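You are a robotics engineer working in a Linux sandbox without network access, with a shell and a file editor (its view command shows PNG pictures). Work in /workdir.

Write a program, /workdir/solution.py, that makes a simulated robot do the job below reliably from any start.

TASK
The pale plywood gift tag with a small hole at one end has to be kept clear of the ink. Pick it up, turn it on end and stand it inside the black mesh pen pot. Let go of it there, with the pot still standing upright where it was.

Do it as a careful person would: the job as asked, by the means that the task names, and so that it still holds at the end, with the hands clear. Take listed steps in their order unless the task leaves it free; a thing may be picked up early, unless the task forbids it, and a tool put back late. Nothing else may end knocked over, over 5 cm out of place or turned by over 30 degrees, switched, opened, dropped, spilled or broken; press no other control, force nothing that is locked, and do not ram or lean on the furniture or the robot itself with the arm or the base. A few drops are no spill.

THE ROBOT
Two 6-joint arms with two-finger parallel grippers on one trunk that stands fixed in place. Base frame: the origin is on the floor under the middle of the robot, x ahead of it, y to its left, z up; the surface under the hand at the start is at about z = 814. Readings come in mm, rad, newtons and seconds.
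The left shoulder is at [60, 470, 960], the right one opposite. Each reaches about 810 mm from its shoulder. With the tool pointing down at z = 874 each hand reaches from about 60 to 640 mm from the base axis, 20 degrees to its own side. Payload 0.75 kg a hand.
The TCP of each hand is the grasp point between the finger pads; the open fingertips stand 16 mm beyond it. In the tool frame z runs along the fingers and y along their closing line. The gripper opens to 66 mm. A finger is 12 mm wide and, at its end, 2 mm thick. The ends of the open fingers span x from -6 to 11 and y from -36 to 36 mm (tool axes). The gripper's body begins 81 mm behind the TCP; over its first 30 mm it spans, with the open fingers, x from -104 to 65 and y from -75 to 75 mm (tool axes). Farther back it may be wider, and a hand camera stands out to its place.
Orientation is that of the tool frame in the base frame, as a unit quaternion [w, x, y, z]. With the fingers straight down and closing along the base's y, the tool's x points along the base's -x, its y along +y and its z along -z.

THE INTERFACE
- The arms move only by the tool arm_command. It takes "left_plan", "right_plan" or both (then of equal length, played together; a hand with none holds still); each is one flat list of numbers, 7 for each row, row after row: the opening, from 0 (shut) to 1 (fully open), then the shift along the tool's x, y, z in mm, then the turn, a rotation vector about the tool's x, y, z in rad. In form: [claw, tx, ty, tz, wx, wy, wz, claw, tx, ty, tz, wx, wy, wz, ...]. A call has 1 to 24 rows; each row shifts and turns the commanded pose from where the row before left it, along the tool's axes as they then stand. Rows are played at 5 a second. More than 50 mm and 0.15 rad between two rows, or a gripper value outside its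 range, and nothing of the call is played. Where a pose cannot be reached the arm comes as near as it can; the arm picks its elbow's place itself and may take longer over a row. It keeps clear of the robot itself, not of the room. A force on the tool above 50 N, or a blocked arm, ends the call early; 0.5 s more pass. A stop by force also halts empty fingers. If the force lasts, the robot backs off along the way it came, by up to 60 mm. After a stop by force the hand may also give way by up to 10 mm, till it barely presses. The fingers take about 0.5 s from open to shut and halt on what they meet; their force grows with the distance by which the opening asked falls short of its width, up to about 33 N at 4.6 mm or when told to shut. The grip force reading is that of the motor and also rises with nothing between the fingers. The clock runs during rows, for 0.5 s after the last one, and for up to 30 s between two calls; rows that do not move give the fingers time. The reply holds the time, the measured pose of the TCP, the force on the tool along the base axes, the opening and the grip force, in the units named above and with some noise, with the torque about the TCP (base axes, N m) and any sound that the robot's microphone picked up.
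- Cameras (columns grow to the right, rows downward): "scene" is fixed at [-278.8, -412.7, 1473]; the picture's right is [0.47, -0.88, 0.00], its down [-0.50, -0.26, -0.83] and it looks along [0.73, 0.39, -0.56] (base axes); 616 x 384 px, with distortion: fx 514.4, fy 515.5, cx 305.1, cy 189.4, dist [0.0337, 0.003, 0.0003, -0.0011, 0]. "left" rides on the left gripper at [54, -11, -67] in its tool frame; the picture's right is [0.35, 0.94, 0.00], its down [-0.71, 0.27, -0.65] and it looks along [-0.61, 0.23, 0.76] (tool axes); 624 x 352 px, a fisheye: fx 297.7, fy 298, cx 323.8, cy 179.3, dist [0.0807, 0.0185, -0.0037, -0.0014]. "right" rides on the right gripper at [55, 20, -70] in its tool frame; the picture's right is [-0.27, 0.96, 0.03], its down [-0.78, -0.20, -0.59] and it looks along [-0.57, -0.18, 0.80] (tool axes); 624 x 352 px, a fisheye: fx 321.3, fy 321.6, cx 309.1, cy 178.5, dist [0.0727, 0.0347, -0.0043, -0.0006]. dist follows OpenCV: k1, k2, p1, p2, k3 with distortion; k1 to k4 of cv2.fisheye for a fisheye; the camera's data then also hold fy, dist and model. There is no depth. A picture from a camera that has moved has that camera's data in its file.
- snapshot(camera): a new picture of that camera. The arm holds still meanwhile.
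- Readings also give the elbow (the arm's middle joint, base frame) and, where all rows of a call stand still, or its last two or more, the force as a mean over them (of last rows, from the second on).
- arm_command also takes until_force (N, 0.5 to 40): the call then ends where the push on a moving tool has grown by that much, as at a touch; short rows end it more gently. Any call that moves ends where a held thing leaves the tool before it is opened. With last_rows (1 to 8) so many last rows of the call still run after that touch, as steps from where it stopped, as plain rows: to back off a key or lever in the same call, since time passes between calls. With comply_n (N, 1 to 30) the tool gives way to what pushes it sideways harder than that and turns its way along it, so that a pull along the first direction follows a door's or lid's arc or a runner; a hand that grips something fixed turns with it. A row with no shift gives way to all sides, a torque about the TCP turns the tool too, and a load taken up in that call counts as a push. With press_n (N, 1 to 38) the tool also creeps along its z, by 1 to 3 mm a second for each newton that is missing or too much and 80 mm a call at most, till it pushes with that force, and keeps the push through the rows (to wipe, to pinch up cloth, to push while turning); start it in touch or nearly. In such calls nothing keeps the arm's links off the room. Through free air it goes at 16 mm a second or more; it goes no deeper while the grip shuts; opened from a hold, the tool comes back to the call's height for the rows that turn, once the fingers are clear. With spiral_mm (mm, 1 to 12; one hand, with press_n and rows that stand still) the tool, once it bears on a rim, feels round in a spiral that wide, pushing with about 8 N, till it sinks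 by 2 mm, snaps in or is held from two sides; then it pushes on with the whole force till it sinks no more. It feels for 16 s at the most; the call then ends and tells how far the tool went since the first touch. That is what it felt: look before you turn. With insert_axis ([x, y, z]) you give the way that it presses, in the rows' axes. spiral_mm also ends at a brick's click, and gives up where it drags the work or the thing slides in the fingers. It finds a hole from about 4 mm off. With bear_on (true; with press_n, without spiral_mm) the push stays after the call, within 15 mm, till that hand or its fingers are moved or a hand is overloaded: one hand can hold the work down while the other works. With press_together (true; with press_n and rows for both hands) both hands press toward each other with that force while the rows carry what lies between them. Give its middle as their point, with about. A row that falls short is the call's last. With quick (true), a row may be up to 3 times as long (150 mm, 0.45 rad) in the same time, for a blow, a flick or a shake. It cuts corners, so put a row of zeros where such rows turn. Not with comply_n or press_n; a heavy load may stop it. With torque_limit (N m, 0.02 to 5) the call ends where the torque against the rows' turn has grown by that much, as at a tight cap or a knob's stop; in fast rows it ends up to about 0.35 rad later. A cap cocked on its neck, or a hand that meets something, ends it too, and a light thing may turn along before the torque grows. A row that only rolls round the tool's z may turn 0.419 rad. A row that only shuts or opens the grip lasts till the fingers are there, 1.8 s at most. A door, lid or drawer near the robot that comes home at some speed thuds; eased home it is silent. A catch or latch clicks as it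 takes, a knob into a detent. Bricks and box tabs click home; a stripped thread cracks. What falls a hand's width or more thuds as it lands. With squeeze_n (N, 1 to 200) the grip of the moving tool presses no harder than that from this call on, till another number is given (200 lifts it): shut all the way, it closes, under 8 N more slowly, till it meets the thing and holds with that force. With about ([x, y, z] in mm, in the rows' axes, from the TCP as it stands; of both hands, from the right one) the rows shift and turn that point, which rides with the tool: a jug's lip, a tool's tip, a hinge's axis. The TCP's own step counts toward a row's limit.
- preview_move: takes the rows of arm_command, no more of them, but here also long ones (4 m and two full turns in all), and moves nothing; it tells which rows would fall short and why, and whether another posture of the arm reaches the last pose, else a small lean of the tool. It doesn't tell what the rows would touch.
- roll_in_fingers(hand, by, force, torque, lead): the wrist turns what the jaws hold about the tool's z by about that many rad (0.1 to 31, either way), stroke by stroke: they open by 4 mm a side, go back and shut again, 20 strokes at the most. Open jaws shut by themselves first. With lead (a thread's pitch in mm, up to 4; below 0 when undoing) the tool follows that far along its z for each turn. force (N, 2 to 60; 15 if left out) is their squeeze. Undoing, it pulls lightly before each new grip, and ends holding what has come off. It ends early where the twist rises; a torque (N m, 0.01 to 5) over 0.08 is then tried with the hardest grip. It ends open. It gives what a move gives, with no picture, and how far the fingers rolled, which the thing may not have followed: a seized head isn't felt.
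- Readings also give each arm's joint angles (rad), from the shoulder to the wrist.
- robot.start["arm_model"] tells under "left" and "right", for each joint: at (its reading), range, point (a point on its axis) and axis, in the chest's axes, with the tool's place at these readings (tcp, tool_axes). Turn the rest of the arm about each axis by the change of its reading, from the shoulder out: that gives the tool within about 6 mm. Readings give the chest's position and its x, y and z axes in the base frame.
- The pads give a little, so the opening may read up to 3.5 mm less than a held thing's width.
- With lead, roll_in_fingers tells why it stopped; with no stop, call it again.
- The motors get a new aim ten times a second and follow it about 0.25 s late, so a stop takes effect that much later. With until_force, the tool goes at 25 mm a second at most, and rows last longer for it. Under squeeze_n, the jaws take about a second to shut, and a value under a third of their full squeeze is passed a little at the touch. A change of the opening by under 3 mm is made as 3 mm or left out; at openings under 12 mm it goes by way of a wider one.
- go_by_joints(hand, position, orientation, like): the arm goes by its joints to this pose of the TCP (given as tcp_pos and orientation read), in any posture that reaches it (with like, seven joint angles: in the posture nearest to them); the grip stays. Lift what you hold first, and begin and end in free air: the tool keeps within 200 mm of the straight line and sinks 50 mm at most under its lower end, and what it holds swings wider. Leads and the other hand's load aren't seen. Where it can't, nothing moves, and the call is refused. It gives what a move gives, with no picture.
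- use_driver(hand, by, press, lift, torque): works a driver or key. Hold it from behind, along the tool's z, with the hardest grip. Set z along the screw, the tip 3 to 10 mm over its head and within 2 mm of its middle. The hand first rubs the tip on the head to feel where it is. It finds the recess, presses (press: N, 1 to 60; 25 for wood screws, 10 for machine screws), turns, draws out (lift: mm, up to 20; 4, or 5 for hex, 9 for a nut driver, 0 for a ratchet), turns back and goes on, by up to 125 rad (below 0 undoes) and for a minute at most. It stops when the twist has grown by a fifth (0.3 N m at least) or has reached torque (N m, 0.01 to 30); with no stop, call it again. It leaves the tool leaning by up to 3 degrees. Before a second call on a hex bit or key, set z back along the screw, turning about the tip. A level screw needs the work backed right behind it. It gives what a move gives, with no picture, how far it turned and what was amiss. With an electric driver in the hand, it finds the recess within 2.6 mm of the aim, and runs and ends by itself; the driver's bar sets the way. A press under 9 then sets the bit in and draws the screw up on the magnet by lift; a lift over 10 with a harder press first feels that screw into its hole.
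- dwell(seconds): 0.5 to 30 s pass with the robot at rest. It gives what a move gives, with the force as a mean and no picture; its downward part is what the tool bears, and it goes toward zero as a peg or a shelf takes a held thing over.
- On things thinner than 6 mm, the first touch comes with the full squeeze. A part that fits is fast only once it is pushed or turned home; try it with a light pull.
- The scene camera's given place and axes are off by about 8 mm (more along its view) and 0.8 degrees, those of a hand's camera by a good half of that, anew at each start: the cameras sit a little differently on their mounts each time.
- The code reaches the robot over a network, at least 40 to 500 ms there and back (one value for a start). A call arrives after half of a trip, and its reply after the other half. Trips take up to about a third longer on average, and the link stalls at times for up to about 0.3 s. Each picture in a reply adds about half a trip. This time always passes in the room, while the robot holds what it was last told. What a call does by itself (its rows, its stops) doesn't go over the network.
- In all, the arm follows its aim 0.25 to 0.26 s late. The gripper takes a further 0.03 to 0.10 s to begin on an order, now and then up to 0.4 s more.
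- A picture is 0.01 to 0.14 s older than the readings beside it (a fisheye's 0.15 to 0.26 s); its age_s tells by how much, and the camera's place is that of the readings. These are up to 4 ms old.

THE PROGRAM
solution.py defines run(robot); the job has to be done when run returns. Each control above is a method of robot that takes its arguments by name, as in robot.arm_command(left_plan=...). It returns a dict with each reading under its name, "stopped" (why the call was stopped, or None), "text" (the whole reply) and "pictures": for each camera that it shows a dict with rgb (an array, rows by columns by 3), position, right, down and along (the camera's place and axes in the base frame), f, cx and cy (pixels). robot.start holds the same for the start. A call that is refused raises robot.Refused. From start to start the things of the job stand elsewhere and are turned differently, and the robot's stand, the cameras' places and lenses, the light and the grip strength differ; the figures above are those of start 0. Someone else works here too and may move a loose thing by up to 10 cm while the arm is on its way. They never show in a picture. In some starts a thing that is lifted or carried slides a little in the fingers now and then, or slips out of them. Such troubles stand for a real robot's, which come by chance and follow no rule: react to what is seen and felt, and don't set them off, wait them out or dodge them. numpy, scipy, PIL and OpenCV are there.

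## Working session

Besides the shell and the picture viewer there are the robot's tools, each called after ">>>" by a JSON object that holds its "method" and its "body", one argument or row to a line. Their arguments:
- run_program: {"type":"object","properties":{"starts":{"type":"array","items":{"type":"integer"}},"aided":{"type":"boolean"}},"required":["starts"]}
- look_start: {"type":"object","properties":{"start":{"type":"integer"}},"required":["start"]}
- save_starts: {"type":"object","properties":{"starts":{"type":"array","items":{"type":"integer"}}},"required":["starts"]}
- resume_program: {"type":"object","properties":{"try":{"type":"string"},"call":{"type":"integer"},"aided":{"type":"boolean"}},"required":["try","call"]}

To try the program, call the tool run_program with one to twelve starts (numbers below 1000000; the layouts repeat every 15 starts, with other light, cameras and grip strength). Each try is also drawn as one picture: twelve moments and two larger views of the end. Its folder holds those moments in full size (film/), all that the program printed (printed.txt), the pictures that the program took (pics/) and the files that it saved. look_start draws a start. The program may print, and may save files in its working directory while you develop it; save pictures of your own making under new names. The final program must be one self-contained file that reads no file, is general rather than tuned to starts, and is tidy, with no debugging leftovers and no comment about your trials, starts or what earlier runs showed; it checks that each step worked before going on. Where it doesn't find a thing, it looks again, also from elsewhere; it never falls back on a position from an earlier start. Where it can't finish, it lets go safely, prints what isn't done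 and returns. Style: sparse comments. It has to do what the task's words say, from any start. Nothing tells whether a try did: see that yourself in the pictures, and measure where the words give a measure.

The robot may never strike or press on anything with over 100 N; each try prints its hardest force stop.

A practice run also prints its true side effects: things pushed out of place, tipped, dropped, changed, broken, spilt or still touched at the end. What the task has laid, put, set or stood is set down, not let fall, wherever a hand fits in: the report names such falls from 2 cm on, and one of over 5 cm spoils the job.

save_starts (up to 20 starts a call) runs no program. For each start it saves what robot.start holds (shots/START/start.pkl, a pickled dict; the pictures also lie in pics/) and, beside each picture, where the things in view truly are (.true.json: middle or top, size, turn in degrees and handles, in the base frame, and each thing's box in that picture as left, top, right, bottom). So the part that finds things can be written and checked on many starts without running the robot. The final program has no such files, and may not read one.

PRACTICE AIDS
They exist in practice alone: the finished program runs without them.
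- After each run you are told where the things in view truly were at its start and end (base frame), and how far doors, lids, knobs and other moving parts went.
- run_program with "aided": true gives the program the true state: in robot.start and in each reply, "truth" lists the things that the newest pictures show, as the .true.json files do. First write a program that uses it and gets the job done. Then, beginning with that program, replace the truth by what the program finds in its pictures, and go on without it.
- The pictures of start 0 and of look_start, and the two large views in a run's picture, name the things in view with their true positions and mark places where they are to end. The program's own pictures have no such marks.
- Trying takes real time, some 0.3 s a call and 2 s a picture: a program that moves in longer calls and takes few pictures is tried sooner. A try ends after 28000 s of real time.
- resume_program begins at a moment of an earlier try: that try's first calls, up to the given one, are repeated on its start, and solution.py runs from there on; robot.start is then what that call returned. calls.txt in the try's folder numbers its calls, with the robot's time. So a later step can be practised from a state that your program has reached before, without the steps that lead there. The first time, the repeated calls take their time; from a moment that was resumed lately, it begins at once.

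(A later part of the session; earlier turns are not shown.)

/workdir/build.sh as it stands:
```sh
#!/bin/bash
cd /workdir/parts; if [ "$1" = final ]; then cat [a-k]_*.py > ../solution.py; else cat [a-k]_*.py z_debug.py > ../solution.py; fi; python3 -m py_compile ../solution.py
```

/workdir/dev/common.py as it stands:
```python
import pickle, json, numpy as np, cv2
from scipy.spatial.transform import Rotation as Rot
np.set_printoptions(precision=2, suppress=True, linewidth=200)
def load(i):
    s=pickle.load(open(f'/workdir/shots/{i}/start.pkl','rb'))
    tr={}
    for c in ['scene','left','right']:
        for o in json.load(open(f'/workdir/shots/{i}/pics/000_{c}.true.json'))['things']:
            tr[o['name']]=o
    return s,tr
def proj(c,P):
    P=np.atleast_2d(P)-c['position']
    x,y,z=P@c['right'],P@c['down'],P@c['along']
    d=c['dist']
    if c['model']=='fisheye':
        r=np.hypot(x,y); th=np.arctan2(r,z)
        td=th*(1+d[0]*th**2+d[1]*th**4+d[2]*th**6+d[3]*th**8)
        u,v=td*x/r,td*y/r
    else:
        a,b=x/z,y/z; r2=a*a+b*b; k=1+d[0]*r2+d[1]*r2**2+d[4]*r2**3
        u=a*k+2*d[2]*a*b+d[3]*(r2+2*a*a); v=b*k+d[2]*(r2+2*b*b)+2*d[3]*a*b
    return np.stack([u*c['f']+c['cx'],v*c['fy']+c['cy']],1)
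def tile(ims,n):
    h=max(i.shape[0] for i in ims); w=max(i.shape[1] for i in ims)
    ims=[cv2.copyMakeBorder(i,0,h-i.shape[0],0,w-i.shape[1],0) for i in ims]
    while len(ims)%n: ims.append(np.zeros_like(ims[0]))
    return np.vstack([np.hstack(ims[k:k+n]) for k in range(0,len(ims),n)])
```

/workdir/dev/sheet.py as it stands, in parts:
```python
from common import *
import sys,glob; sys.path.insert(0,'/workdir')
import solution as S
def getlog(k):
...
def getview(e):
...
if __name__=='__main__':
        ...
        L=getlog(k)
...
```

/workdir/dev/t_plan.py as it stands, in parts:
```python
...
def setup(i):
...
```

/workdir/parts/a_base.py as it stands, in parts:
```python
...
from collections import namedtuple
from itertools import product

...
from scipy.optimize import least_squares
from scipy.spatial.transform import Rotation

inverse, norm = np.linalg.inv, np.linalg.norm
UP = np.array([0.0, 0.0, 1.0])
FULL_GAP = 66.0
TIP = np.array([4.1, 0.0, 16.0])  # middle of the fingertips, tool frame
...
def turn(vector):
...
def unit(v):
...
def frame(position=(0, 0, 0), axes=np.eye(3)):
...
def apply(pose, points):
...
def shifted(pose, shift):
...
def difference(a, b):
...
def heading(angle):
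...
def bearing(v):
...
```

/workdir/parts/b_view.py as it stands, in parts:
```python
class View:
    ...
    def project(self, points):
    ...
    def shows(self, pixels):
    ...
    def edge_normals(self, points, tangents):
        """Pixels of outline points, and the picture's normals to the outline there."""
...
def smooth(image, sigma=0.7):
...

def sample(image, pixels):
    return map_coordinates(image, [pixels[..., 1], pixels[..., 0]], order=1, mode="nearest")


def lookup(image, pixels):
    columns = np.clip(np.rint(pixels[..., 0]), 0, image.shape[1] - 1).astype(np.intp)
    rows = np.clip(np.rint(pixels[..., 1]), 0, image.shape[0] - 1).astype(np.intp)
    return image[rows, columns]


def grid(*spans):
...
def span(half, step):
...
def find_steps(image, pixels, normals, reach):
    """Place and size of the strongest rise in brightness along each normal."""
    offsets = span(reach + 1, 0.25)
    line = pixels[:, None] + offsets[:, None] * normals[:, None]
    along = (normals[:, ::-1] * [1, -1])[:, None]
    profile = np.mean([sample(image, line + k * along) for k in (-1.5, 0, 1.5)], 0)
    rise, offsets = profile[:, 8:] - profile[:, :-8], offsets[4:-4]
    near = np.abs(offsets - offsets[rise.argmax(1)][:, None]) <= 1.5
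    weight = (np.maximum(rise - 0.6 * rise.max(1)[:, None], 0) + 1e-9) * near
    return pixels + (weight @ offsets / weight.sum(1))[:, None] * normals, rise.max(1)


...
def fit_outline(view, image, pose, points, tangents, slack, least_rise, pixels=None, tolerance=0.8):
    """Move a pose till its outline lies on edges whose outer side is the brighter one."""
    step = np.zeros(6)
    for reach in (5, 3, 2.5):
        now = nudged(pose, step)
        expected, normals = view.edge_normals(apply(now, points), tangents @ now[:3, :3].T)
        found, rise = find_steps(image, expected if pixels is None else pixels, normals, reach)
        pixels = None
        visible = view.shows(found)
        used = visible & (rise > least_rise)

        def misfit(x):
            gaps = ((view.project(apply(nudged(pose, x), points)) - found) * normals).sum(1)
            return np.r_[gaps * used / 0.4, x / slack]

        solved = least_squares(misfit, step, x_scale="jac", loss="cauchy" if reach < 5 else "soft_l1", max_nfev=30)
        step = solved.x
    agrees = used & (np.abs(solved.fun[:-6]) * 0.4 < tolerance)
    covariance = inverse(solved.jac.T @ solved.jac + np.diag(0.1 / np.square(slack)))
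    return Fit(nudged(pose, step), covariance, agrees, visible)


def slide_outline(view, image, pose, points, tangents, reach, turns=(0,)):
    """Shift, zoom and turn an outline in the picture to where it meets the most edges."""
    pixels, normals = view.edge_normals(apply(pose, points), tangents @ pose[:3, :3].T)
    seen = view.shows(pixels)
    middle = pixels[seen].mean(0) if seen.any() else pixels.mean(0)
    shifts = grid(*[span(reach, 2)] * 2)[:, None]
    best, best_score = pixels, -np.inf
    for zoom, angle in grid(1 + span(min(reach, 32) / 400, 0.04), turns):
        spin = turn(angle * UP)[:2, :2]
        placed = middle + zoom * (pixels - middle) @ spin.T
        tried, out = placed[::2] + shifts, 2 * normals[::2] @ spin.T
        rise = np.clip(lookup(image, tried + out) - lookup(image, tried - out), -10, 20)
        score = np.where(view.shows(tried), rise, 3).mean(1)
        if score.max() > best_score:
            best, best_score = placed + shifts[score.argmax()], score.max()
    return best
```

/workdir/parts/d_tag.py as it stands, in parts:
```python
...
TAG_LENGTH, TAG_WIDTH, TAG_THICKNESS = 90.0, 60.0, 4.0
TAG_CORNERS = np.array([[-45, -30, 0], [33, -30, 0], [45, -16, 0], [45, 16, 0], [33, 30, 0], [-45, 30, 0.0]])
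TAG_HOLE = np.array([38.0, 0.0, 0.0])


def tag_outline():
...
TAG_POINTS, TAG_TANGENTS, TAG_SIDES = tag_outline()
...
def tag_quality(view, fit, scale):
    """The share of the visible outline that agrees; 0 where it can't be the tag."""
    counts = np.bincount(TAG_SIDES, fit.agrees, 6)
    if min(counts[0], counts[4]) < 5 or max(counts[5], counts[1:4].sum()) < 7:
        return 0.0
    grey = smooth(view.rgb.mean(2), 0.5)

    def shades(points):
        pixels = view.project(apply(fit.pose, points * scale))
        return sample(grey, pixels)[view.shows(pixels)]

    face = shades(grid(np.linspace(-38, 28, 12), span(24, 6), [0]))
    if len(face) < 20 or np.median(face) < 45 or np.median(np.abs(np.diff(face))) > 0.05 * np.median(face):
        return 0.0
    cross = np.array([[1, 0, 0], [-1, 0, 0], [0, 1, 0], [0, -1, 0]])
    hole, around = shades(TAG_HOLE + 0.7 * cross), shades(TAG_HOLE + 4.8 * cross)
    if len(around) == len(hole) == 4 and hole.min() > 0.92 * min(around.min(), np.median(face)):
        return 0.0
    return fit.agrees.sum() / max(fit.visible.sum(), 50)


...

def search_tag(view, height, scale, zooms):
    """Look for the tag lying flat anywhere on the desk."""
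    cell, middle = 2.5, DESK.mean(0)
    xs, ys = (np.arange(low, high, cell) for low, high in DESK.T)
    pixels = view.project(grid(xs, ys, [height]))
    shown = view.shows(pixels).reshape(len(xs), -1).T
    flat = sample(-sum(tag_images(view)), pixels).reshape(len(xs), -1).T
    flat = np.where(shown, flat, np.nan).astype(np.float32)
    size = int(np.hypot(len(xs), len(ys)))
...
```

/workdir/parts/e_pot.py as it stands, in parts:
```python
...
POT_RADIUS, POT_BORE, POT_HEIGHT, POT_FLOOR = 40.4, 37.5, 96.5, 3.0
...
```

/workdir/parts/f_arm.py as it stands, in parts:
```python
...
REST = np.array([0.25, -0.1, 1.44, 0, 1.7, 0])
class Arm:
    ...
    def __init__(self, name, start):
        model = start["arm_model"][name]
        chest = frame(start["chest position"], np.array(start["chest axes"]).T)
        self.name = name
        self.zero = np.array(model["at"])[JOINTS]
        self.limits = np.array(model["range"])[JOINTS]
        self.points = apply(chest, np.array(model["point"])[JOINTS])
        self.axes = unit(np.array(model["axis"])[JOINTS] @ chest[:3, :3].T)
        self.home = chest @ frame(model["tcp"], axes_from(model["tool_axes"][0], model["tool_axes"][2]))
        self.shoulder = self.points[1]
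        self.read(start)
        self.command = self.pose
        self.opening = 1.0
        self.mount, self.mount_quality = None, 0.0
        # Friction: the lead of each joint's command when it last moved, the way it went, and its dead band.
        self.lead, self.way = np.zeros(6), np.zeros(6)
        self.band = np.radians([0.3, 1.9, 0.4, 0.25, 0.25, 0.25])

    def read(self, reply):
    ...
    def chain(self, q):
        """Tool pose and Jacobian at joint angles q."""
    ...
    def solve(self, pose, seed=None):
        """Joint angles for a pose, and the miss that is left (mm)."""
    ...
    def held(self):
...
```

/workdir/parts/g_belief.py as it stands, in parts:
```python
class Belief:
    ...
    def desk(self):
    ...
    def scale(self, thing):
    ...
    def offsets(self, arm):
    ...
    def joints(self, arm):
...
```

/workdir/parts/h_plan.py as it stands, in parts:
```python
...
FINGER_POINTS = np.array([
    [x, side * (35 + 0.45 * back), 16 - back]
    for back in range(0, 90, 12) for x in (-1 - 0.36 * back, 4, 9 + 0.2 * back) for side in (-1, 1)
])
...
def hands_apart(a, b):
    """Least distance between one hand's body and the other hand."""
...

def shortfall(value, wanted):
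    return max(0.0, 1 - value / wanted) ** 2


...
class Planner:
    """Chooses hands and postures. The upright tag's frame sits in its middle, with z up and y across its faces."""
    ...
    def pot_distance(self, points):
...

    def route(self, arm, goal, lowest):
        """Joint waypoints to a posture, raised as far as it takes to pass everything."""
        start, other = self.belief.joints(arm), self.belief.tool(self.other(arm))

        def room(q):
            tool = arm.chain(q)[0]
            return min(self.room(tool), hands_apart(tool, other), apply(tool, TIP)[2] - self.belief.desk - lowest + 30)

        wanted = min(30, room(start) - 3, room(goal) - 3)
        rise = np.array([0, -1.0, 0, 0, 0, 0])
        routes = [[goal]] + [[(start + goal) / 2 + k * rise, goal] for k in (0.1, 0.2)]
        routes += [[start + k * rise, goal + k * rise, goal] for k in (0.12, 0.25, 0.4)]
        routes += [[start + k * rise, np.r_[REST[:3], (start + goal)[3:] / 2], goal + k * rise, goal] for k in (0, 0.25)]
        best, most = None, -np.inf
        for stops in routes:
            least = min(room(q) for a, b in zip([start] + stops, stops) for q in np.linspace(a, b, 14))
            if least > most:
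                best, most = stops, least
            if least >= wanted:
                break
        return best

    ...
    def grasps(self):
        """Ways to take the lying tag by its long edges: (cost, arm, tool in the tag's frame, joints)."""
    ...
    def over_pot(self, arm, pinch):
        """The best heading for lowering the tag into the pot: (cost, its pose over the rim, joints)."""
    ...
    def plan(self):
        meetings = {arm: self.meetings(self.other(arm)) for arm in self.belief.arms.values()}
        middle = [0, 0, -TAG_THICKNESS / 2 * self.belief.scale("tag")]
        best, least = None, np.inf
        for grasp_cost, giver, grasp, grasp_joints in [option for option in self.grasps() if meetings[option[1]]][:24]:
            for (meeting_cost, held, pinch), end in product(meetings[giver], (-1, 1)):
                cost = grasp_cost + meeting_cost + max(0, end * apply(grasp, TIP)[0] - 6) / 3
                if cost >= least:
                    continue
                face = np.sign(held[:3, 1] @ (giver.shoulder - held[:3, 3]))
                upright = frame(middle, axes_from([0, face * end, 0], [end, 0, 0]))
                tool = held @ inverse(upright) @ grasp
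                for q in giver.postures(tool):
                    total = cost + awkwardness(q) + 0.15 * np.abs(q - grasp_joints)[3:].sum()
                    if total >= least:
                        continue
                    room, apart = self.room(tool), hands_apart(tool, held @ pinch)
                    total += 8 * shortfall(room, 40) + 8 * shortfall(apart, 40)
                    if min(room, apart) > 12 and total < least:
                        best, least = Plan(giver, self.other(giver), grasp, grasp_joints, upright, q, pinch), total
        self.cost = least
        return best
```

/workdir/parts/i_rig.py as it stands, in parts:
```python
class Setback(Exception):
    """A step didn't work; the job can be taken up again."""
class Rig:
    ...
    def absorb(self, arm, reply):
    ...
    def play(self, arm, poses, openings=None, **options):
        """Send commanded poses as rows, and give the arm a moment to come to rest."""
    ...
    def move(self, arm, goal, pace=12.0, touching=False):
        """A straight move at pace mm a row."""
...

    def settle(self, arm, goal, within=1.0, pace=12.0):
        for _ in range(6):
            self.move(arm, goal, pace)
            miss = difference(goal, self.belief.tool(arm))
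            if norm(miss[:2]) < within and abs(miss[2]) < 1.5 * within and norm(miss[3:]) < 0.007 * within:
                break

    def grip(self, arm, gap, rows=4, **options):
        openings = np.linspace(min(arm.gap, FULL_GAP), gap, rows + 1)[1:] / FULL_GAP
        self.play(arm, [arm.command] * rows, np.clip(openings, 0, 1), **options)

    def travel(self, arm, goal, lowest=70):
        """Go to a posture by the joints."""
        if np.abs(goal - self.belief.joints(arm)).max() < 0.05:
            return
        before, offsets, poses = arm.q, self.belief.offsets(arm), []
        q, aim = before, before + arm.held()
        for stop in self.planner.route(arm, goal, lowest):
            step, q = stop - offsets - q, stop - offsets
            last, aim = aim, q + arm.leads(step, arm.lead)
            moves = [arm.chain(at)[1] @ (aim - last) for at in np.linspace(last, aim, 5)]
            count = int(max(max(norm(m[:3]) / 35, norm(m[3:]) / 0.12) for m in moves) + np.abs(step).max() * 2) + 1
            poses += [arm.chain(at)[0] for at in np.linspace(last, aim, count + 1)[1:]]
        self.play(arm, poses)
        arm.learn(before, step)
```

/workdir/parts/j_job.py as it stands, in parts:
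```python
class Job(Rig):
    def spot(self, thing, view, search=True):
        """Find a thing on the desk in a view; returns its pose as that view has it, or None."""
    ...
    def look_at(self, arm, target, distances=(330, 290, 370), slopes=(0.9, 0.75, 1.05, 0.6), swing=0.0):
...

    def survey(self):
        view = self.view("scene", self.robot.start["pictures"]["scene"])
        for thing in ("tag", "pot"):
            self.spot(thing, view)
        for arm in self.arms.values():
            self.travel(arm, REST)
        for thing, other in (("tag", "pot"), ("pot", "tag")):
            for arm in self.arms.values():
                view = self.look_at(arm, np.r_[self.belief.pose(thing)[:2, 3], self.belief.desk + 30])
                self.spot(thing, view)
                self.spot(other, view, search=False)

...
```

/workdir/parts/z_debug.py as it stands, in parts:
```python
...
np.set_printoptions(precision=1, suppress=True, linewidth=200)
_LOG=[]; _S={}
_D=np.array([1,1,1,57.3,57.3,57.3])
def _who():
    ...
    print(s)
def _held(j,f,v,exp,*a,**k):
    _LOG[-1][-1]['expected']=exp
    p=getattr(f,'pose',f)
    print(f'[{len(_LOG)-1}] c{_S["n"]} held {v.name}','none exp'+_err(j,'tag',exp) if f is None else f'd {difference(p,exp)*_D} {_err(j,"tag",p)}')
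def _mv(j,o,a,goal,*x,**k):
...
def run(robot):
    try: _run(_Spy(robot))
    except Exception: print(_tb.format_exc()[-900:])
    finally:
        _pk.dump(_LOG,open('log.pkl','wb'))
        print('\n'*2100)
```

```bash
cd /workdir; python3 - <<'E'
import re
def sub(f,a,b,n=1):
    s=open('parts/'+f).read(); assert a in s,(f,a); open('parts/'+f,'w').write(s.replace(a,b,n))

# colour images: edges of either polarity
sub('b_view.py','''def sample(image, pixels):
    return map_coordinates(image, [pixels[..., 1], pixels[..., 0]], order=1, mode="nearest")
''','''def sample(image, pixels):
    if image.ndim == 3:
        return np.stack([sample(layer, pixels) for layer in np.moveaxis(image, 2, 0)], -1)
    return map_coordinates(image, [pixels[..., 1], pixels[..., 0]], order=1, mode="nearest")


def contrast(image, outside, inside):
    """In a grey picture the rise in brightness; in a coloured one any change."""
    return outside - inside if image.ndim == 2 else norm(outside - inside, axis=-1)
''')
sub('b_view.py','''"""Place and size of the strongest rise in brightness along each normal."""''','''"""Place and size of the strongest contrast along each normal."""''')
sub('b_view.py','rise, offsets = profile[:, 8:] - profile[:, :-8], offsets[4:-4]','rise, offsets = contrast(image, profile[:, 8:], profile[:, :-8]), offsets[4:-4]')
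sub('b_view.py','rise = np.clip(lookup(image, tried + out) - lookup(image, tried - out), -10, 20)','rise = np.clip(contrast(image, lookup(image, tried + out), lookup(image, tried - out)), -10, 20)')
sub('b_view.py','"""Move a pose till its outline lies on edges whose outer side is the brighter one."""','"""Move a pose till its outline lies on the picture\'s edges."""')

sub('d_tag.py','''def search_tag(''','''def track_held_tag(view, pose, scale, reach=12):
    """Fit a held tag, which may have slid in its plane, against any background; None if it isn't there."""
    flip = np.eye(4)
    if apply(inverse(pose), view.pose[:3, 3])[2] < 0:
        flip = frame(-TAG_THICKNESS * scale * UP, np.diag([1, -1, -1]))
    view = copy(view)
    view.pose = inverse(pose @ flip) @ view.pose
    light = 50 * np.log(smooth(view.rgb) + 15)
    image = light - 0.75 * light.mean(2, keepdims=True)
    points = TAG_POINTS * scale
    face = view.project(TAG_FACE * scale)
    if view.shows(face).mean() < 0.3:
        return None
    unlike = norm(image - np.median(sample(image, face[view.shows(face)]), 0), axis=2)
    shifts = grid(span(reach, 1.5), span(reach, 1.5), [0])
    best, best_score = None, -np.inf
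    for angle in span(reach / 50, 0.04):
        spin = turn(angle * UP)
        pixels, normals = view.edge_normals(points @ spin.T + shifts[:, None], TAG_TANGENTS @ spin.T)
        inside, outside = pixels - 3 * normals, pixels + 3 * normals
        edges = np.minimum(norm(lookup(image, outside) - lookup(image, inside), axis=-1), 6) - np.minimum(lookup(unlike, inside), 12) / 3
        score = np.where(view.shows(pixels), edges, 1).mean(1) - 0.01 * norm(shifts, axis=1)
        if score.max() > best_score:
            best, best_score = frame(shifts[score.argmax()], spin), score.max()
    fit = fit_outline(view, image, best, points, TAG_TANGENTS, [10, 10, 3, 0.03, 0.03, 0.1], 1.5, tolerance=1.0)
    counts = np.bincount(TAG_SIDES, fit.agrees, 6)
    if min(counts[0], counts[4], counts[[1, 2, 3, 5]].sum()) < 4 or fit.agrees.sum() < 0.5 * max(fit.visible.sum(), 40):
        return None
    return pose @ flip @ fit.pose @ flip


def search_tag(''')
sub('d_tag.py','''TAG_HOLE = np.array([38.0, 0.0, 0.0])
''','''TAG_HOLE = np.array([38.0, 0.0, 0.0])
TAG_FACE = grid(np.linspace(-38, 28, 12), span(24, 6), [0])
''')
sub('d_tag.py','face = shades(grid(np.linspace(-38, 28, 12), span(24, 6), [0]))','face = shades(TAG_FACE)')
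sub('a_base.py','from itertools import product','from copy import copy\nfrom itertools import product')
sub('a_base.py','from scipy.spatial.transform','from scipy.spatial.distance import cdist\nfrom scipy.spatial.transform')

sub('f_arm.py','''        self.opening = 1.0
''','''        self.opening = 1.0
        self.load = None  # pose of the held tag, tool frame
''')

sub('h_plan.py','''        start, other = self.belief.joints(arm), self.belief.tool(self.other(arm))

        def room(q):
            tool = arm.chain(q)[0]
            return min(self.room(tool), hands_apart(tool, other), apply(tool, TIP)[2] - self.belief.desk - lowest + 30)
''','''        start, other = self.belief.joints(arm), self.belief.tool(self.other(arm))
        theirs = apply(other, front_points(self.other(arm)))

        def room(q):
            tool = arm.chain(q)[0]
            ours = apply(tool, front_points(arm))
            low = ours[:, 2].min() - self.belief.desk - 25
            return min(self.room(tool), hands_apart(tool, other), cdist(ours, theirs).min(), self.pot_distance(ours), low)
''')
sub('h_plan.py','def route(self, arm, goal, lowest):','def route(self, arm, goal):')
sub('h_plan.py','''def shortfall(''','''def front_points(arm):
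    """The fingers and what they hold, tool frame."""
    return FINGER_POINTS if arm.load is None else np.r_[FINGER_POINTS, apply(arm.load, TAG_POINTS[::3])]


def shortfall(''')
sub('h_plan.py','''        self.cost = least
''','')
sub('i_rig.py','def travel(self, arm, goal, lowest=70):','def travel(self, arm, goal):')
sub('i_rig.py','self.planner.route(arm, goal, lowest)','self.planner.route(arm, goal)')
sub('i_rig.py','''            poses += [arm.chain(at)[0] for at in np.linspace(last, aim, count + 1)[1:]]
        self.play(arm, poses)
''','''            aims += list(np.linspace(last, aim, count + 1)[1:])
        easing = [aim + (aims[-2] - aim) * share for share in (0.5, 0.2, 0)]
        self.play(arm, [arm.chain(at)[0] for at in aims[1:-1] + easing])
''')
sub('i_rig.py','''        before, offsets, poses = arm.q, self.belief.offsets(arm), []
        q, aim = before, before + arm.held()
''','''        before, offsets = arm.q, self.belief.offsets(arm)
        q, aim = before, before + arm.held()
        aims = [aim]
''')
sub('i_rig.py','''    def settle(self, arm, goal, within=1.0, pace=12.0):
        for _ in range(6):''','''    def settle(self, arm, goal, within=2.5, pace=12.0):
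        for _ in range(4):''')
sub('i_rig.py','''    def grip(''','''    def unfold(self, arm):
        """Rows are relative; this move also makes the commanded pose a known one."""
        pose = arm.chain(REST)[0]
        x, y, z, w = Rotation.from_matrix(pose[:3, :3]).as_quat().tolist()
        try:
            reply = self.robot.go_by_joints(
                hand=arm.name, position=pose[:3, 3].tolist(), orientation=[w, x, y, z], like=np.insert(REST, 2, 0).tolist())
        except self.robot.Refused:
            return self.travel(arm, REST)
        arm.command = pose
        self.absorb(arm, reply)

    def grip(''')

s=open('parts/j_job.py').read()
s=s[:s.index('    def survey(self):')]+'''    def find(self, thing, arms):
        """Look for a thing where it was last seen, and then over the whole desk."""
        belief = self.belief
        places = [belief.pose(thing)[:2, 3]] if thing in belief.known else []
        for place in places + SWEEP:
            for arm in arms:
                view = self.look_at(arm, np.r_[place, belief.desk + 30])
                if self.spot(thing, view) is not None:
                    return arm, view
        raise Setback(f"the {thing} wasn't found")

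    def survey(self):
        """Find both things. Seeing them from both hands also tells the errors of the arms."""
        view = self.view("scene")
        for thing in ("tag", "pot"):
            self.spot(thing, view)
        for thing, other in (("pot", "tag"), ("tag", "pot")):
            arm, view = self.find(thing, list(self.arms.values()))
            self.spot(other, view, search=False)
            view = self.look_at(self.planner.other(arm), np.r_[self.belief.pose(thing)[:2, 3], self.belief.desk + 30])
            self.spot(thing, view)
            self.spot(other, view, search=False)

    def tag_below(self, arm, planned):
        tag = self.spot("tag", self.view(arm.name), search=False)
        if tag is None or norm(difference(tag, planned) * [1, 1, 0, 0, 0, 80]) > 20:
            raise Setback("the tag isn't where it was")
        return frame(tag[:3, 3], turn(bearing(tag[:3, 0]) * UP)), tag

    def pick(self, plan):
        arm, belief = plan.giver, self.belief
        self.travel(plan.taker, REST)
        planned = level = belief.pose("tag")
        back = unit((level @ plan.grasp)[:3, 0] * [1, 1, 0])
        self.travel(arm, arm.solve(shifted(level @ plan.grasp, 95 * UP + 20 * back), plan.grasp_joints)[0])
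        for heights in [(65, 30, 11)] + [(30, 11)] * 7:
            for height in heights:
                self.settle(arm, shifted(level @ plan.grasp, height * UP + (height - 11) / 4 * back), within=4)
                level, tag = self.tag_below(arm, planned)
            self.move(arm, shifted(level @ plan.grasp, -5 * UP), pace=3, touching=True)
            level, tag = self.tag_below(arm, planned)
            tips = apply(inverse(tag) @ belief.tool(arm), TIP + np.outer([1, -1], [0, FULL_GAP / 2, 0]))
            if tips[:, 2].max() < -1.5:
                break
            self.move(arm, shifted(belief.tool(arm), 45 * UP))
        else:
            raise Setback("the fingers didn't come down beside the tag")
        self.grip(arm, 0, rows=10)
        arm.load = inverse(plan.grasp)
        self.check_hold(arm)
        self.move(arm, shifted(belief.tool(arm), 70 * UP), pace=8)
        self.check_hold(arm)

    def check_hold(self, arm):
        if arm.gap < 0.4:
            arm.load = None
            raise Setback("the tag isn't in the hand")

    def held_tag(self, view, arm):
        """Measure how the tag sits in a hand; returns its pose, or None."""
        tool = self.belief.tool(arm)
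        tag = track_held_tag(view, tool @ arm.load, self.belief.scale("tag"))
        if tag is not None:
            arm.load = inverse(tool) @ tag
        return tag

    def hand_over(self, plan):
        giver, taker, belief = plan.giver, plan.taker, self.belief
        self.travel(giver, plan.giver_joints)
        self.check_hold(giver)
        self.held_tag(self.view(giver.name), giver)
        goal = belief.tool(giver) @ giver.load @ plan.upright @ plan.pinch
        self.travel(taker, taker.solve(shifted(goal, 80 * UP), REST)[0])
        self.move(taker, shifted(goal, 40 * UP))
        self.settle(taker, goal)
        self.view(taker.name)
        self.check_hold(giver)
        self.grip(taker, 0, rows=8)
        self.check_hold(taker)
        self.held_tag(self.view(giver.name), giver)
        tag = belief.tool(giver) @ giver.load
        giver.load, taker.load = None, inverse(belief.tool(taker)) @ tag
        self.grip(giver, FULL_GAP)
        self.move(giver, shifted(belief.tool(giver), 45 * tag[:3, 2]), pace=8)
        self.check_hold(taker)
        self.held_tag(self.view(giver.name), taker)

    def insert(self, plan):
        eye, arm, belief = plan.giver, plan.taker, self.belief
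        self.travel(eye, REST)
        pinch = inverse(arm.load @ plan.upright)
        _, above, q = self.planner.over_pot(arm, pinch)
        tool = belief.tool(arm)
        self.move(arm, shifted(tool, max(0, (above @ pinch)[2, 3] + 15 - tool[2, 3]) * UP))
        self.move(arm, shifted(above @ pinch, 15 * UP))
        self.move(arm, above @ pinch)
        self.check_hold(arm)
        planned = belief.pose("pot")[:3, 3]
        normal = above[:3, 1] * np.sign(above[:3, 1] @ (planned - eye.shoulder))
        swing = bearing(normal) - bearing(planned - eye.shoulder)
        view = self.look_at(eye, planned - 10 * UP, (300, 340, 380), (0.65, 0.8, 0.5), swing)
        half, depth = TAG_LENGTH / 2 * belief.scale("tag"), (POT_HEIGHT - POT_FLOOR) * belief.scale("pot")
        for height in (10, -25, -depth - 5):
            pot = self.spot("pot", view)
            if pot is not None:
                rim = pot[:3, 3]
            if height > 0 and pot is None or norm(rim - planned) > 20:
                raise Setback("the pot isn't where it was")
            self.held_tag(view, arm)
            goal = frame(rim + (half + height) * UP, above[:3, :3]) @ inverse(arm.load @ plan.upright)
            self.move(arm, goal, pace=6, touching=height < 0)
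            self.check_hold(arm)
            view = self.view(eye.name)
        self.spot("pot", view)
        self.view(arm.name)
        self.grip(arm, 13)
        arm.load = None
        self.view(eye.name)
        self.move(arm, shifted(belief.tool(arm), 70 * UP), pace=6)
        self.view(arm.name)
        self.travel(arm, REST)
        self.spot("pot", self.view(eye.name))
        self.travel(eye, REST)


def run(robot):
    job = Job(robot)
    for arm in job.arms.values():
        job.unfold(arm)
    job.survey()
    plan = job.planner.plan()
    job.pick(plan)
    job.hand_over(plan)
    job.insert(plan)


'''
s='''SWEEP = [(400, 0), (400, -200), (400, 200), (550, -100), (550, 100), (270, -100), (270, 100)]


'''+s
open('parts/j_job.py','w').write(s)

sub('z_debug.py','''def _held(j,f,v,exp,*a,**k):
    _LOG[-1][-1]['expected']=exp
    p=getattr(f,'pose',f)
''','''_oh=Job.held_tag
def _nh(j,v,arm,*a,**k):
    _S['exp']=j.belief.tool(arm)@arm.load; return _oh(j,v,arm,*a,**k)
Job.held_tag=_nh
def _held(j,f,v,arm,*a,**k):
    exp=_S['exp']; _LOG[-1][-1]['expected']=exp; _LOG[-1][-1]['fit']=f
    p=f
''')
sub('z_debug.py',"print('\\n'*2100)","print('.'+' '*2100+'.')")
E
./build.sh
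```

```text
(no output)
```

>>> {"method": "run_program", "body": {
  "starts": [5,0,1,2],
  "aided": true
}}

```text
start 5: the program ran to its end; ended at 33 s after 17 calls; force stops 0; side effects: none; picture: runs/010_start5/film.png
truly, at the start (base frame, mm): plywood gift tag middle [428.0, 41.0, 726.0], turned 156.0 degrees; pen pot middle [434.0, -177.0, 771.0], turned -48.0 degrees; long acrylic block middle [546.0, -297.0, 736.0], turned -59.0 degrees; poppy field cling stamp middle [546.0, -297.0, 726.0], turned 121.0 degrees; stamp cleaner spray trigger middle [464.0, -574.0, 896.0], turned to -0.0 degrees (shut 0.0, open 20.0); wooden heart stamp middle [509.0, 198.0, 735.0], turned -59.0 degrees; stamp scrub pad middle [587.0, -473.0, 732.0], turned -63.0 degrees
truly, at the end (base frame, mm): plywood gift tag middle [463.0, 112.0, 726.0], turned 169.0 degrees; pen pot middle [434.0, -177.0, 771.0], turned -48.0 degrees; wooden heart stamp middle [509.0, 198.0, 735.0], turned -59.0 degrees; grid paper middle [707.0, 74.0, 728.0], its own corners [[592.0, 290.0, 728.0], [556.0, -119.0, 728.0], [821.0, -142.0, 728.0], [857.0, 267.0, 728.0]], 100% lying open; white card strip middle [722.0, 70.0, 729.0], its own corners [[702.0, 139.0, 730.0], [688.0, 7.0, 730.0], [742.0, 1.0, 730.0], [756.0, 134.0, 730.0]], 100% lying open; folded white card base middle [726.0, 95.0, 728.0], its own corners [[683.0, 166.0, 729.0], [671.0, 34.0, 729.0], [671.0, 34.0, 728.0], [683.0, 166.0, 728.0]], 52% lying open; stamp cleaner spray trigger middle [464.0, -574.0, 896.0], turned to -0.0 degrees (shut 0.0, open 20.0); black cutting mat middle [765.0, 65.0, 726.0], turned -95.0 degrees; dragonfly cling stamp middle [729.0, 217.0, 731.0], turned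 -84.0 degrees; black ink pad middle [764.0, -70.0, 736.0], turned -73.0 degrees; long acrylic block middle [546.0, -297.0, 736.0], turned -59.0 degrees; poppy field cling stamp middle [546.0, -297.0, 726.0], turned 121.0 degrees; stamp cleaner spray middle [486.0, -593.0, 831.0], turned -41.0 degrees; poppy stamp case lid middle [782.0, 260.0, 741.0], turned to -0.0 degrees (shut 0.0, open 184.0); poppy stamp case middle [782.0, 263.0, 734.0], turned -84.0 degrees
truly, parts that move: stamp cleaner spray trigger turns from 0 (shut) to 20 (open) degrees: -0 at the start, -0 to -0 on the way, -0 at the end; poppy stamp case lid turns from 0 (shut) to 184 (open) degrees: -0 at the start, -0 to -0 on the way, -0 at the end
 _run(_Spy(robot))
         ~~~~^^^^^^^^^^^^^
  File "solution.py", line 1080, in run
    job.pick(plan)
    ~~~~~~~~^^^^^^
  File "solution.py", line 987, in pick
    level, tag = self.tag_below(arm, planned)
                 ~~~~~~~~~~~~~~^^^^^^^^^^^^^^
  File "solution.py", line 975, in tag_below
    raise Setback("the tag isn't where it was")
<run_path>.Setback: the tag isn't where it was

.                                                                                                                                                                                                                                                                                                                                                                                                                                                                                                                                                                                                                                                                                                                                                                                                                                                                                                                                                                                                                                                                                                                                                                                                                                                                                                                     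                                                                                                                                                                                                                                                                                                                                                                                                                                                                                                                                                                                                                                                                                                                                                                                                                                                               .

start 0: the program ran to its end; ended at 37 s after 17 calls; force stops 0; side effects: none; picture: runs/010_start0/film.png
truly, at the start (base frame, mm): plywood gift tag middle [395.0, -38.0, 817.0], turned -155.0 degrees; pen pot middle [272.0, -187.0, 867.0], turned -6.0 degrees; wooden heart stamp middle [434.0, 182.0, 827.0], turned -89.0 degrees; long acrylic block middle [590.0, -361.0, 827.0], turned -85.0 degrees; poppy field cling stamp middle [590.0, -362.0, 816.0], turned 95.0 degrees
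truly, at the end (base frame, mm): plywood gift tag middle [375.0, -108.0, 817.0], turned -156.0 degrees; pen pot middle [272.0, -187.0, 867.0], turned -6.0 degrees; wooden heart stamp middle [434.0, 182.0, 827.0], turned -89.0 degrees; grid paper middle [692.0, 69.0, 818.0], its own corners [[546.0, 302.0, 818.0], [539.0, -160.0, 818.0], [839.0, -164.0, 818.0], [845.0, 298.0, 818.0]], 100% lying open; white card strip middle [710.0, 66.0, 820.0], its own corners [[682.0, 142.0, 820.0], [677.0, -8.0, 820.0], [738.0, -10.0, 820.0], [743.0, 140.0, 821.0]], 100% lying open; folded white card base middle [712.0, 95.0, 819.0], its own corners [[658.0, 170.0, 820.0], [656.0, 21.0, 820.0], [656.0, 21.0, 818.0], [658.0, 170.0, 818.0]], 52% lying open; long acrylic block middle [590.0, -361.0, 827.0], turned -85.0 degrees; poppy field cling stamp middle [590.0, -362.0, 816.0], turned 95.0 degrees; black ink pad middle [769.0, -88.0, 828.0], turned -69.0 degrees; black cutting mat middle [759.0, 63.0, 816.0], turned -91.0 degrees; dragonfly cling stamp middle [705.0, 230.0, 822.0], turned -80.0 degrees; wheat ear cling stamp middle [688.0, 297.0, 822.0], turned 10.0 degrees
truly, parts that move: stamp cleaner spray trigger turns from 0 (shut) to 20 (open) degrees: -0 at the start, -0 to -0 on the way, -0 at the end
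 _run(_Spy(robot))
         ~~~~^^^^^^^^^^^^^
  File "solution.py", line 1080, in run
    job.pick(plan)
    ~~~~~~~~^^^^^^
  File "solution.py", line 987, in pick
    level, tag = self.tag_below(arm, planned)
                 ~~~~~~~~~~~~~~^^^^^^^^^^^^^^
  File "solution.py", line 975, in tag_below
    raise Setback("the tag isn't where it was")
<run_path>.Setback: the tag isn't where it was

.                                                                                                                                                                                                                                                                                                                                                                                                                                                                                                                                                                                                                                                                                                                                                                                                                                                                                                                                                                                                                                                                                                                                                                                                                                                                                                                                                                                                                                                                                                                                                                                                                                                                                                                                                                                                                                                                                                                                                                                                                                                                                  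                                                                                                  .

start 1: the program ran to its end; ended at 36 s after 17 calls; force stops 0; side effects: none; picture: runs/010_start1/film.png
truly, at the start (base frame, mm): plywood gift tag middle [400.0, 29.0, 787.0], turned -22.0 degrees; pen pot middle [471.0, -103.0, 835.0], turned 29.0 degrees; wooden heart stamp middle [386.0, 162.0, 796.0], turned -64.0 degrees
truly, at the end (base frame, mm): plywood gift tag middle [482.0, -22.0, 787.0], turned -27.0 degrees; pen pot middle [471.0, -103.0, 835.0], turned 29.0 degrees; wooden heart stamp middle [386.0, 162.0, 796.0], turned -64.0 degrees; grid paper middle [746.0, 49.0, 788.0], its own corners [[577.0, 253.0, 788.0], [630.0, -188.0, 788.0], [915.0, -155.0, 788.0], [863.0, 286.0, 788.0]], 100% lying open; white card strip middle [763.0, 49.0, 790.0], its own corners [[727.0, 117.0, 790.0], [741.0, -26.0, 790.0], [800.0, -20.0, 790.0], [786.0, 123.0, 790.0]], 100% lying open; folded white card base middle [762.0, 76.0, 789.0], its own corners [[701.0, 141.0, 789.0], [718.0, -1.0, 789.0], [718.0, -1.0, 788.0], [701.0, 141.0, 788.0]], 52% lying open; wheat ear cling stamp middle [714.0, 266.0, 791.0], turned 18.0 degrees; black cutting mat middle [811.0, 52.0, 786.0], turned -83.0 degrees; long acrylic block middle [650.0, -405.0, 797.0], turned -32.0 degrees; poppy field cling stamp middle [650.0, -405.0, 786.0], turned 148.0 degrees
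truly, parts that move: plate of the stamping platform turns from 0 (shut) to 108 (open) degrees: -0.2 at the start, -0.2 to -0.2 on the way, -0.2 at the end
 _run(_Spy(robot))
         ~~~~^^^^^^^^^^^^^
  File "solution.py", line 1080, in run
    job.pick(plan)
    ~~~~~~~~^^^^^^
  File "solution.py", line 987, in pick
    level, tag = self.tag_below(arm, planned)
                 ~~~~~~~~~~~~~~^^^^^^^^^^^^^^
  File "solution.py", line 975, in tag_below
    raise Setback("the tag isn't where it was")
<run_path>.Setback: the tag isn't where it was

.                                                                                                                                                                                                                                                                                                                                                                                                                                                                                                                                                                                                                                                                                                                                                                                                                                                                                                                                                                                                                                                                                                                                                                                                                                                                                                                                                                                                                                                                                                                                                                                                                                                                                                                                                                                                                                                                                                                    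                                                                                                                                                                                                                                                                .

start 2: the program ran to its end; ended at 38 s after 17 calls; force stops 0; side effects: none; picture: runs/010_start2/film.png
truly, at the start (base frame, mm): plywood gift tag middle [434.0, 93.0, 797.0], turned 31.0 degrees; pen pot middle [501.0, -51.0, 846.0], turned -116.0 degrees; wooden heart stamp middle [386.0, 268.0, 807.0], turned -96.0 degrees
truly, at the end (base frame, mm): plywood gift tag middle [410.0, 189.0, 797.0], turned 18.0 degrees; pen pot middle [501.0, -51.0, 846.0], turned -116.0 degrees; wooden heart stamp middle [386.0, 268.0, 807.0], turned -96.0 degrees; grid paper middle [721.0, 124.0, 798.0], its own corners [[552.0, 333.0, 798.0], [600.0, -116.0, 798.0], [891.0, -85.0, 798.0], [842.0, 364.0, 798.0]], 100% lying open; black cutting mat middle [787.0, 126.0, 797.0], turned -84.0 degrees; black ink pad middle [814.0, -20.0, 808.0], turned -62.0 degrees; stamp cleaner spray trigger middle [660.0, -638.0, 983.0], turned to -0.0 degrees (shut 0.0, open 20.0); poppy stamp case lid middle [764.0, 341.0, 813.0], turned to -0.0 degrees (shut 0.0, open 184.0); long acrylic block middle [638.0, -309.0, 807.0], turned -64.0 degrees; poppy field cling stamp middle [638.0, -310.0, 797.0], turned 116.0 degrees
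truly, parts that move: stamp cleaner spray trigger turns from 0 (shut) to 20 (open) degrees: -0 at the start, -0 to -0 on the way, -0 at the end; poppy stamp case lid turns from 0 (shut) to 184 (open) degrees: -0 at the start, -0 to -0 on the way, -0 at the end
 _run(_Spy(robot))
         ~~~~^^^^^^^^^^^^^
  File "solution.py", line 1080, in run
    job.pick(plan)
    ~~~~~~~~^^^^^^
  File "solution.py", line 987, in pick
    level, tag = self.tag_below(arm, planned)
                 ~~~~~~~~~~~~~~^^^^^^^^^^^^^^
  File "solution.py", line 975, in tag_below
    raise Setback("the tag isn't where it was")
<run_path>.Setback: the tag isn't where it was

.                                                                                                                                                                                                                                                                                                                                                                                                                                                                                                                                                                                                                                                                                                                                                                                                                                                                                                                                                                                                                                                                                                                                                                                                                                                                                                                                                                                                                                                                                                                                                                                                                                                                                                                                                                                                           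                                                                                                                                                                                                                                                                                                                                                                         .
```

```bash
cd /workdir; sed -i "s/print('.'+' '\*2100+'.')/pass/" parts/z_debug.py
python3 - <<'E'
s=open('/workdir/parts/z_debug.py').read()
s=s.replace("_LOG=[]; _S={}\n","""_LOG=[]; _S={}; _OUT=[]; _print=print
def print(*a):
    _OUT.append(' '.join(str(x) for x in a))
    if not _sys._getframe(1).f_code.co_name.startswith(('_','f')) : _print(*a)
""")
s=s.replace("        pass\n","        open('dbg.txt','w').write('\\n'.join(_OUT)+'\\n')\n").replace("[-900:]","[-400:]")
open('/workdir/parts/z_debug.py','w').write(s)
E
./build.sh; cd dev; export OMP_NUM_THREADS=1
cat > t_moved.py <<'E'
from t_plan import *
from multiprocessing import Pool
def moved(k):
    rng=np.random.default_rng(k); B=setup(k%15); P=Planner(B); x=B.x.copy()
    while 1:
        B.x=x.copy(); B.x[24:26]+=rng.uniform(50,100)*heading(rng.uniform(0,7))[:2]; B.x[27]+=rng.uniform(-.3,.3)
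        o=apply(B.pose('tag'),TAG_POINTS*B.scale('tag'))
        if P.pot_distance(o)>2 and o[:,0].max()<570*B.scale('tag'): return B,P
def one(k):
    B,P=moved(k); g=P.grasps(); pl=P.plan()
    return k,k%15,B.x[24:26].round(),round(P.pot_distance(apply(B.pose('tag'),TAG_POINTS*B.scale('tag')))),round(g[0][0],1) if g else None,round(P.room(B.pose('tag')@pl.grasp)) if pl else None
if __name__=='__main__':
    R=Pool(2).map(one,range(150))
    for r in R:
        if r[5] is None or r[5]<15 or r[4]>6: print(*r)
    print(np.percentile([r[4] for r in R if r[4] is not None],[25,50,75,90]))
E
python3 t_moved.py
python3 - <<'E'
from sheet import *
out=[]
for k in ['10:5','10:0','10:1','10:2']:
    L=getlog(k)
    for i in (3,4):
        e=L[i]; v=getview(e); x=e[4]
        xs=np.arange(-200,200,1.); P=S.grid(x[24]-xs,x[25]-xs,[x[34]]); px=v.project(P)
        im=(S.sample(v.rgb.astype(np.float32),px)*v.shows(px)[:,None]).reshape(400,400,3)
        out.append(im[:,:,::-1].astype(np.uint8))
cv2.imwrite('/workdir/pics/sheet.png',tile(out,4))
E
```

```text
4 4 [235.  34.] 48 9.0 6
14 14 [210. 147.] 229 4.0 9
21 6 [417. -68.] 15 7.3 11
23 8 [448.  87.] 22 11.8 7
28 13 [485.  41.] 205 8.6 None
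34 4 [372.  66.] 35 11.2 10
43 13 [385. -53.] 82 0.0 None
62 2 [443.  29.] 24 None None
64 4 [239.  27.] 42 None None
66 6 [ 446. -111.] 24 None None
74 14 [202.  48.] 144 4.3 13
88 13 [450. -36.] 118 0.1 None
93 3 [252.  56.] 66 4.4 7
96 6 [469. -95.] 54 7.0 6
109 4 [394.  45.] 19 None None
134 14 [194.  57.] 155 4.3 11
138 3 [386.  61.] 10 None None
141 6 [499.  40.] 137 None None
143 8 [476.  62.] 17 None None
[0.  0.  0.7 3.4]
```

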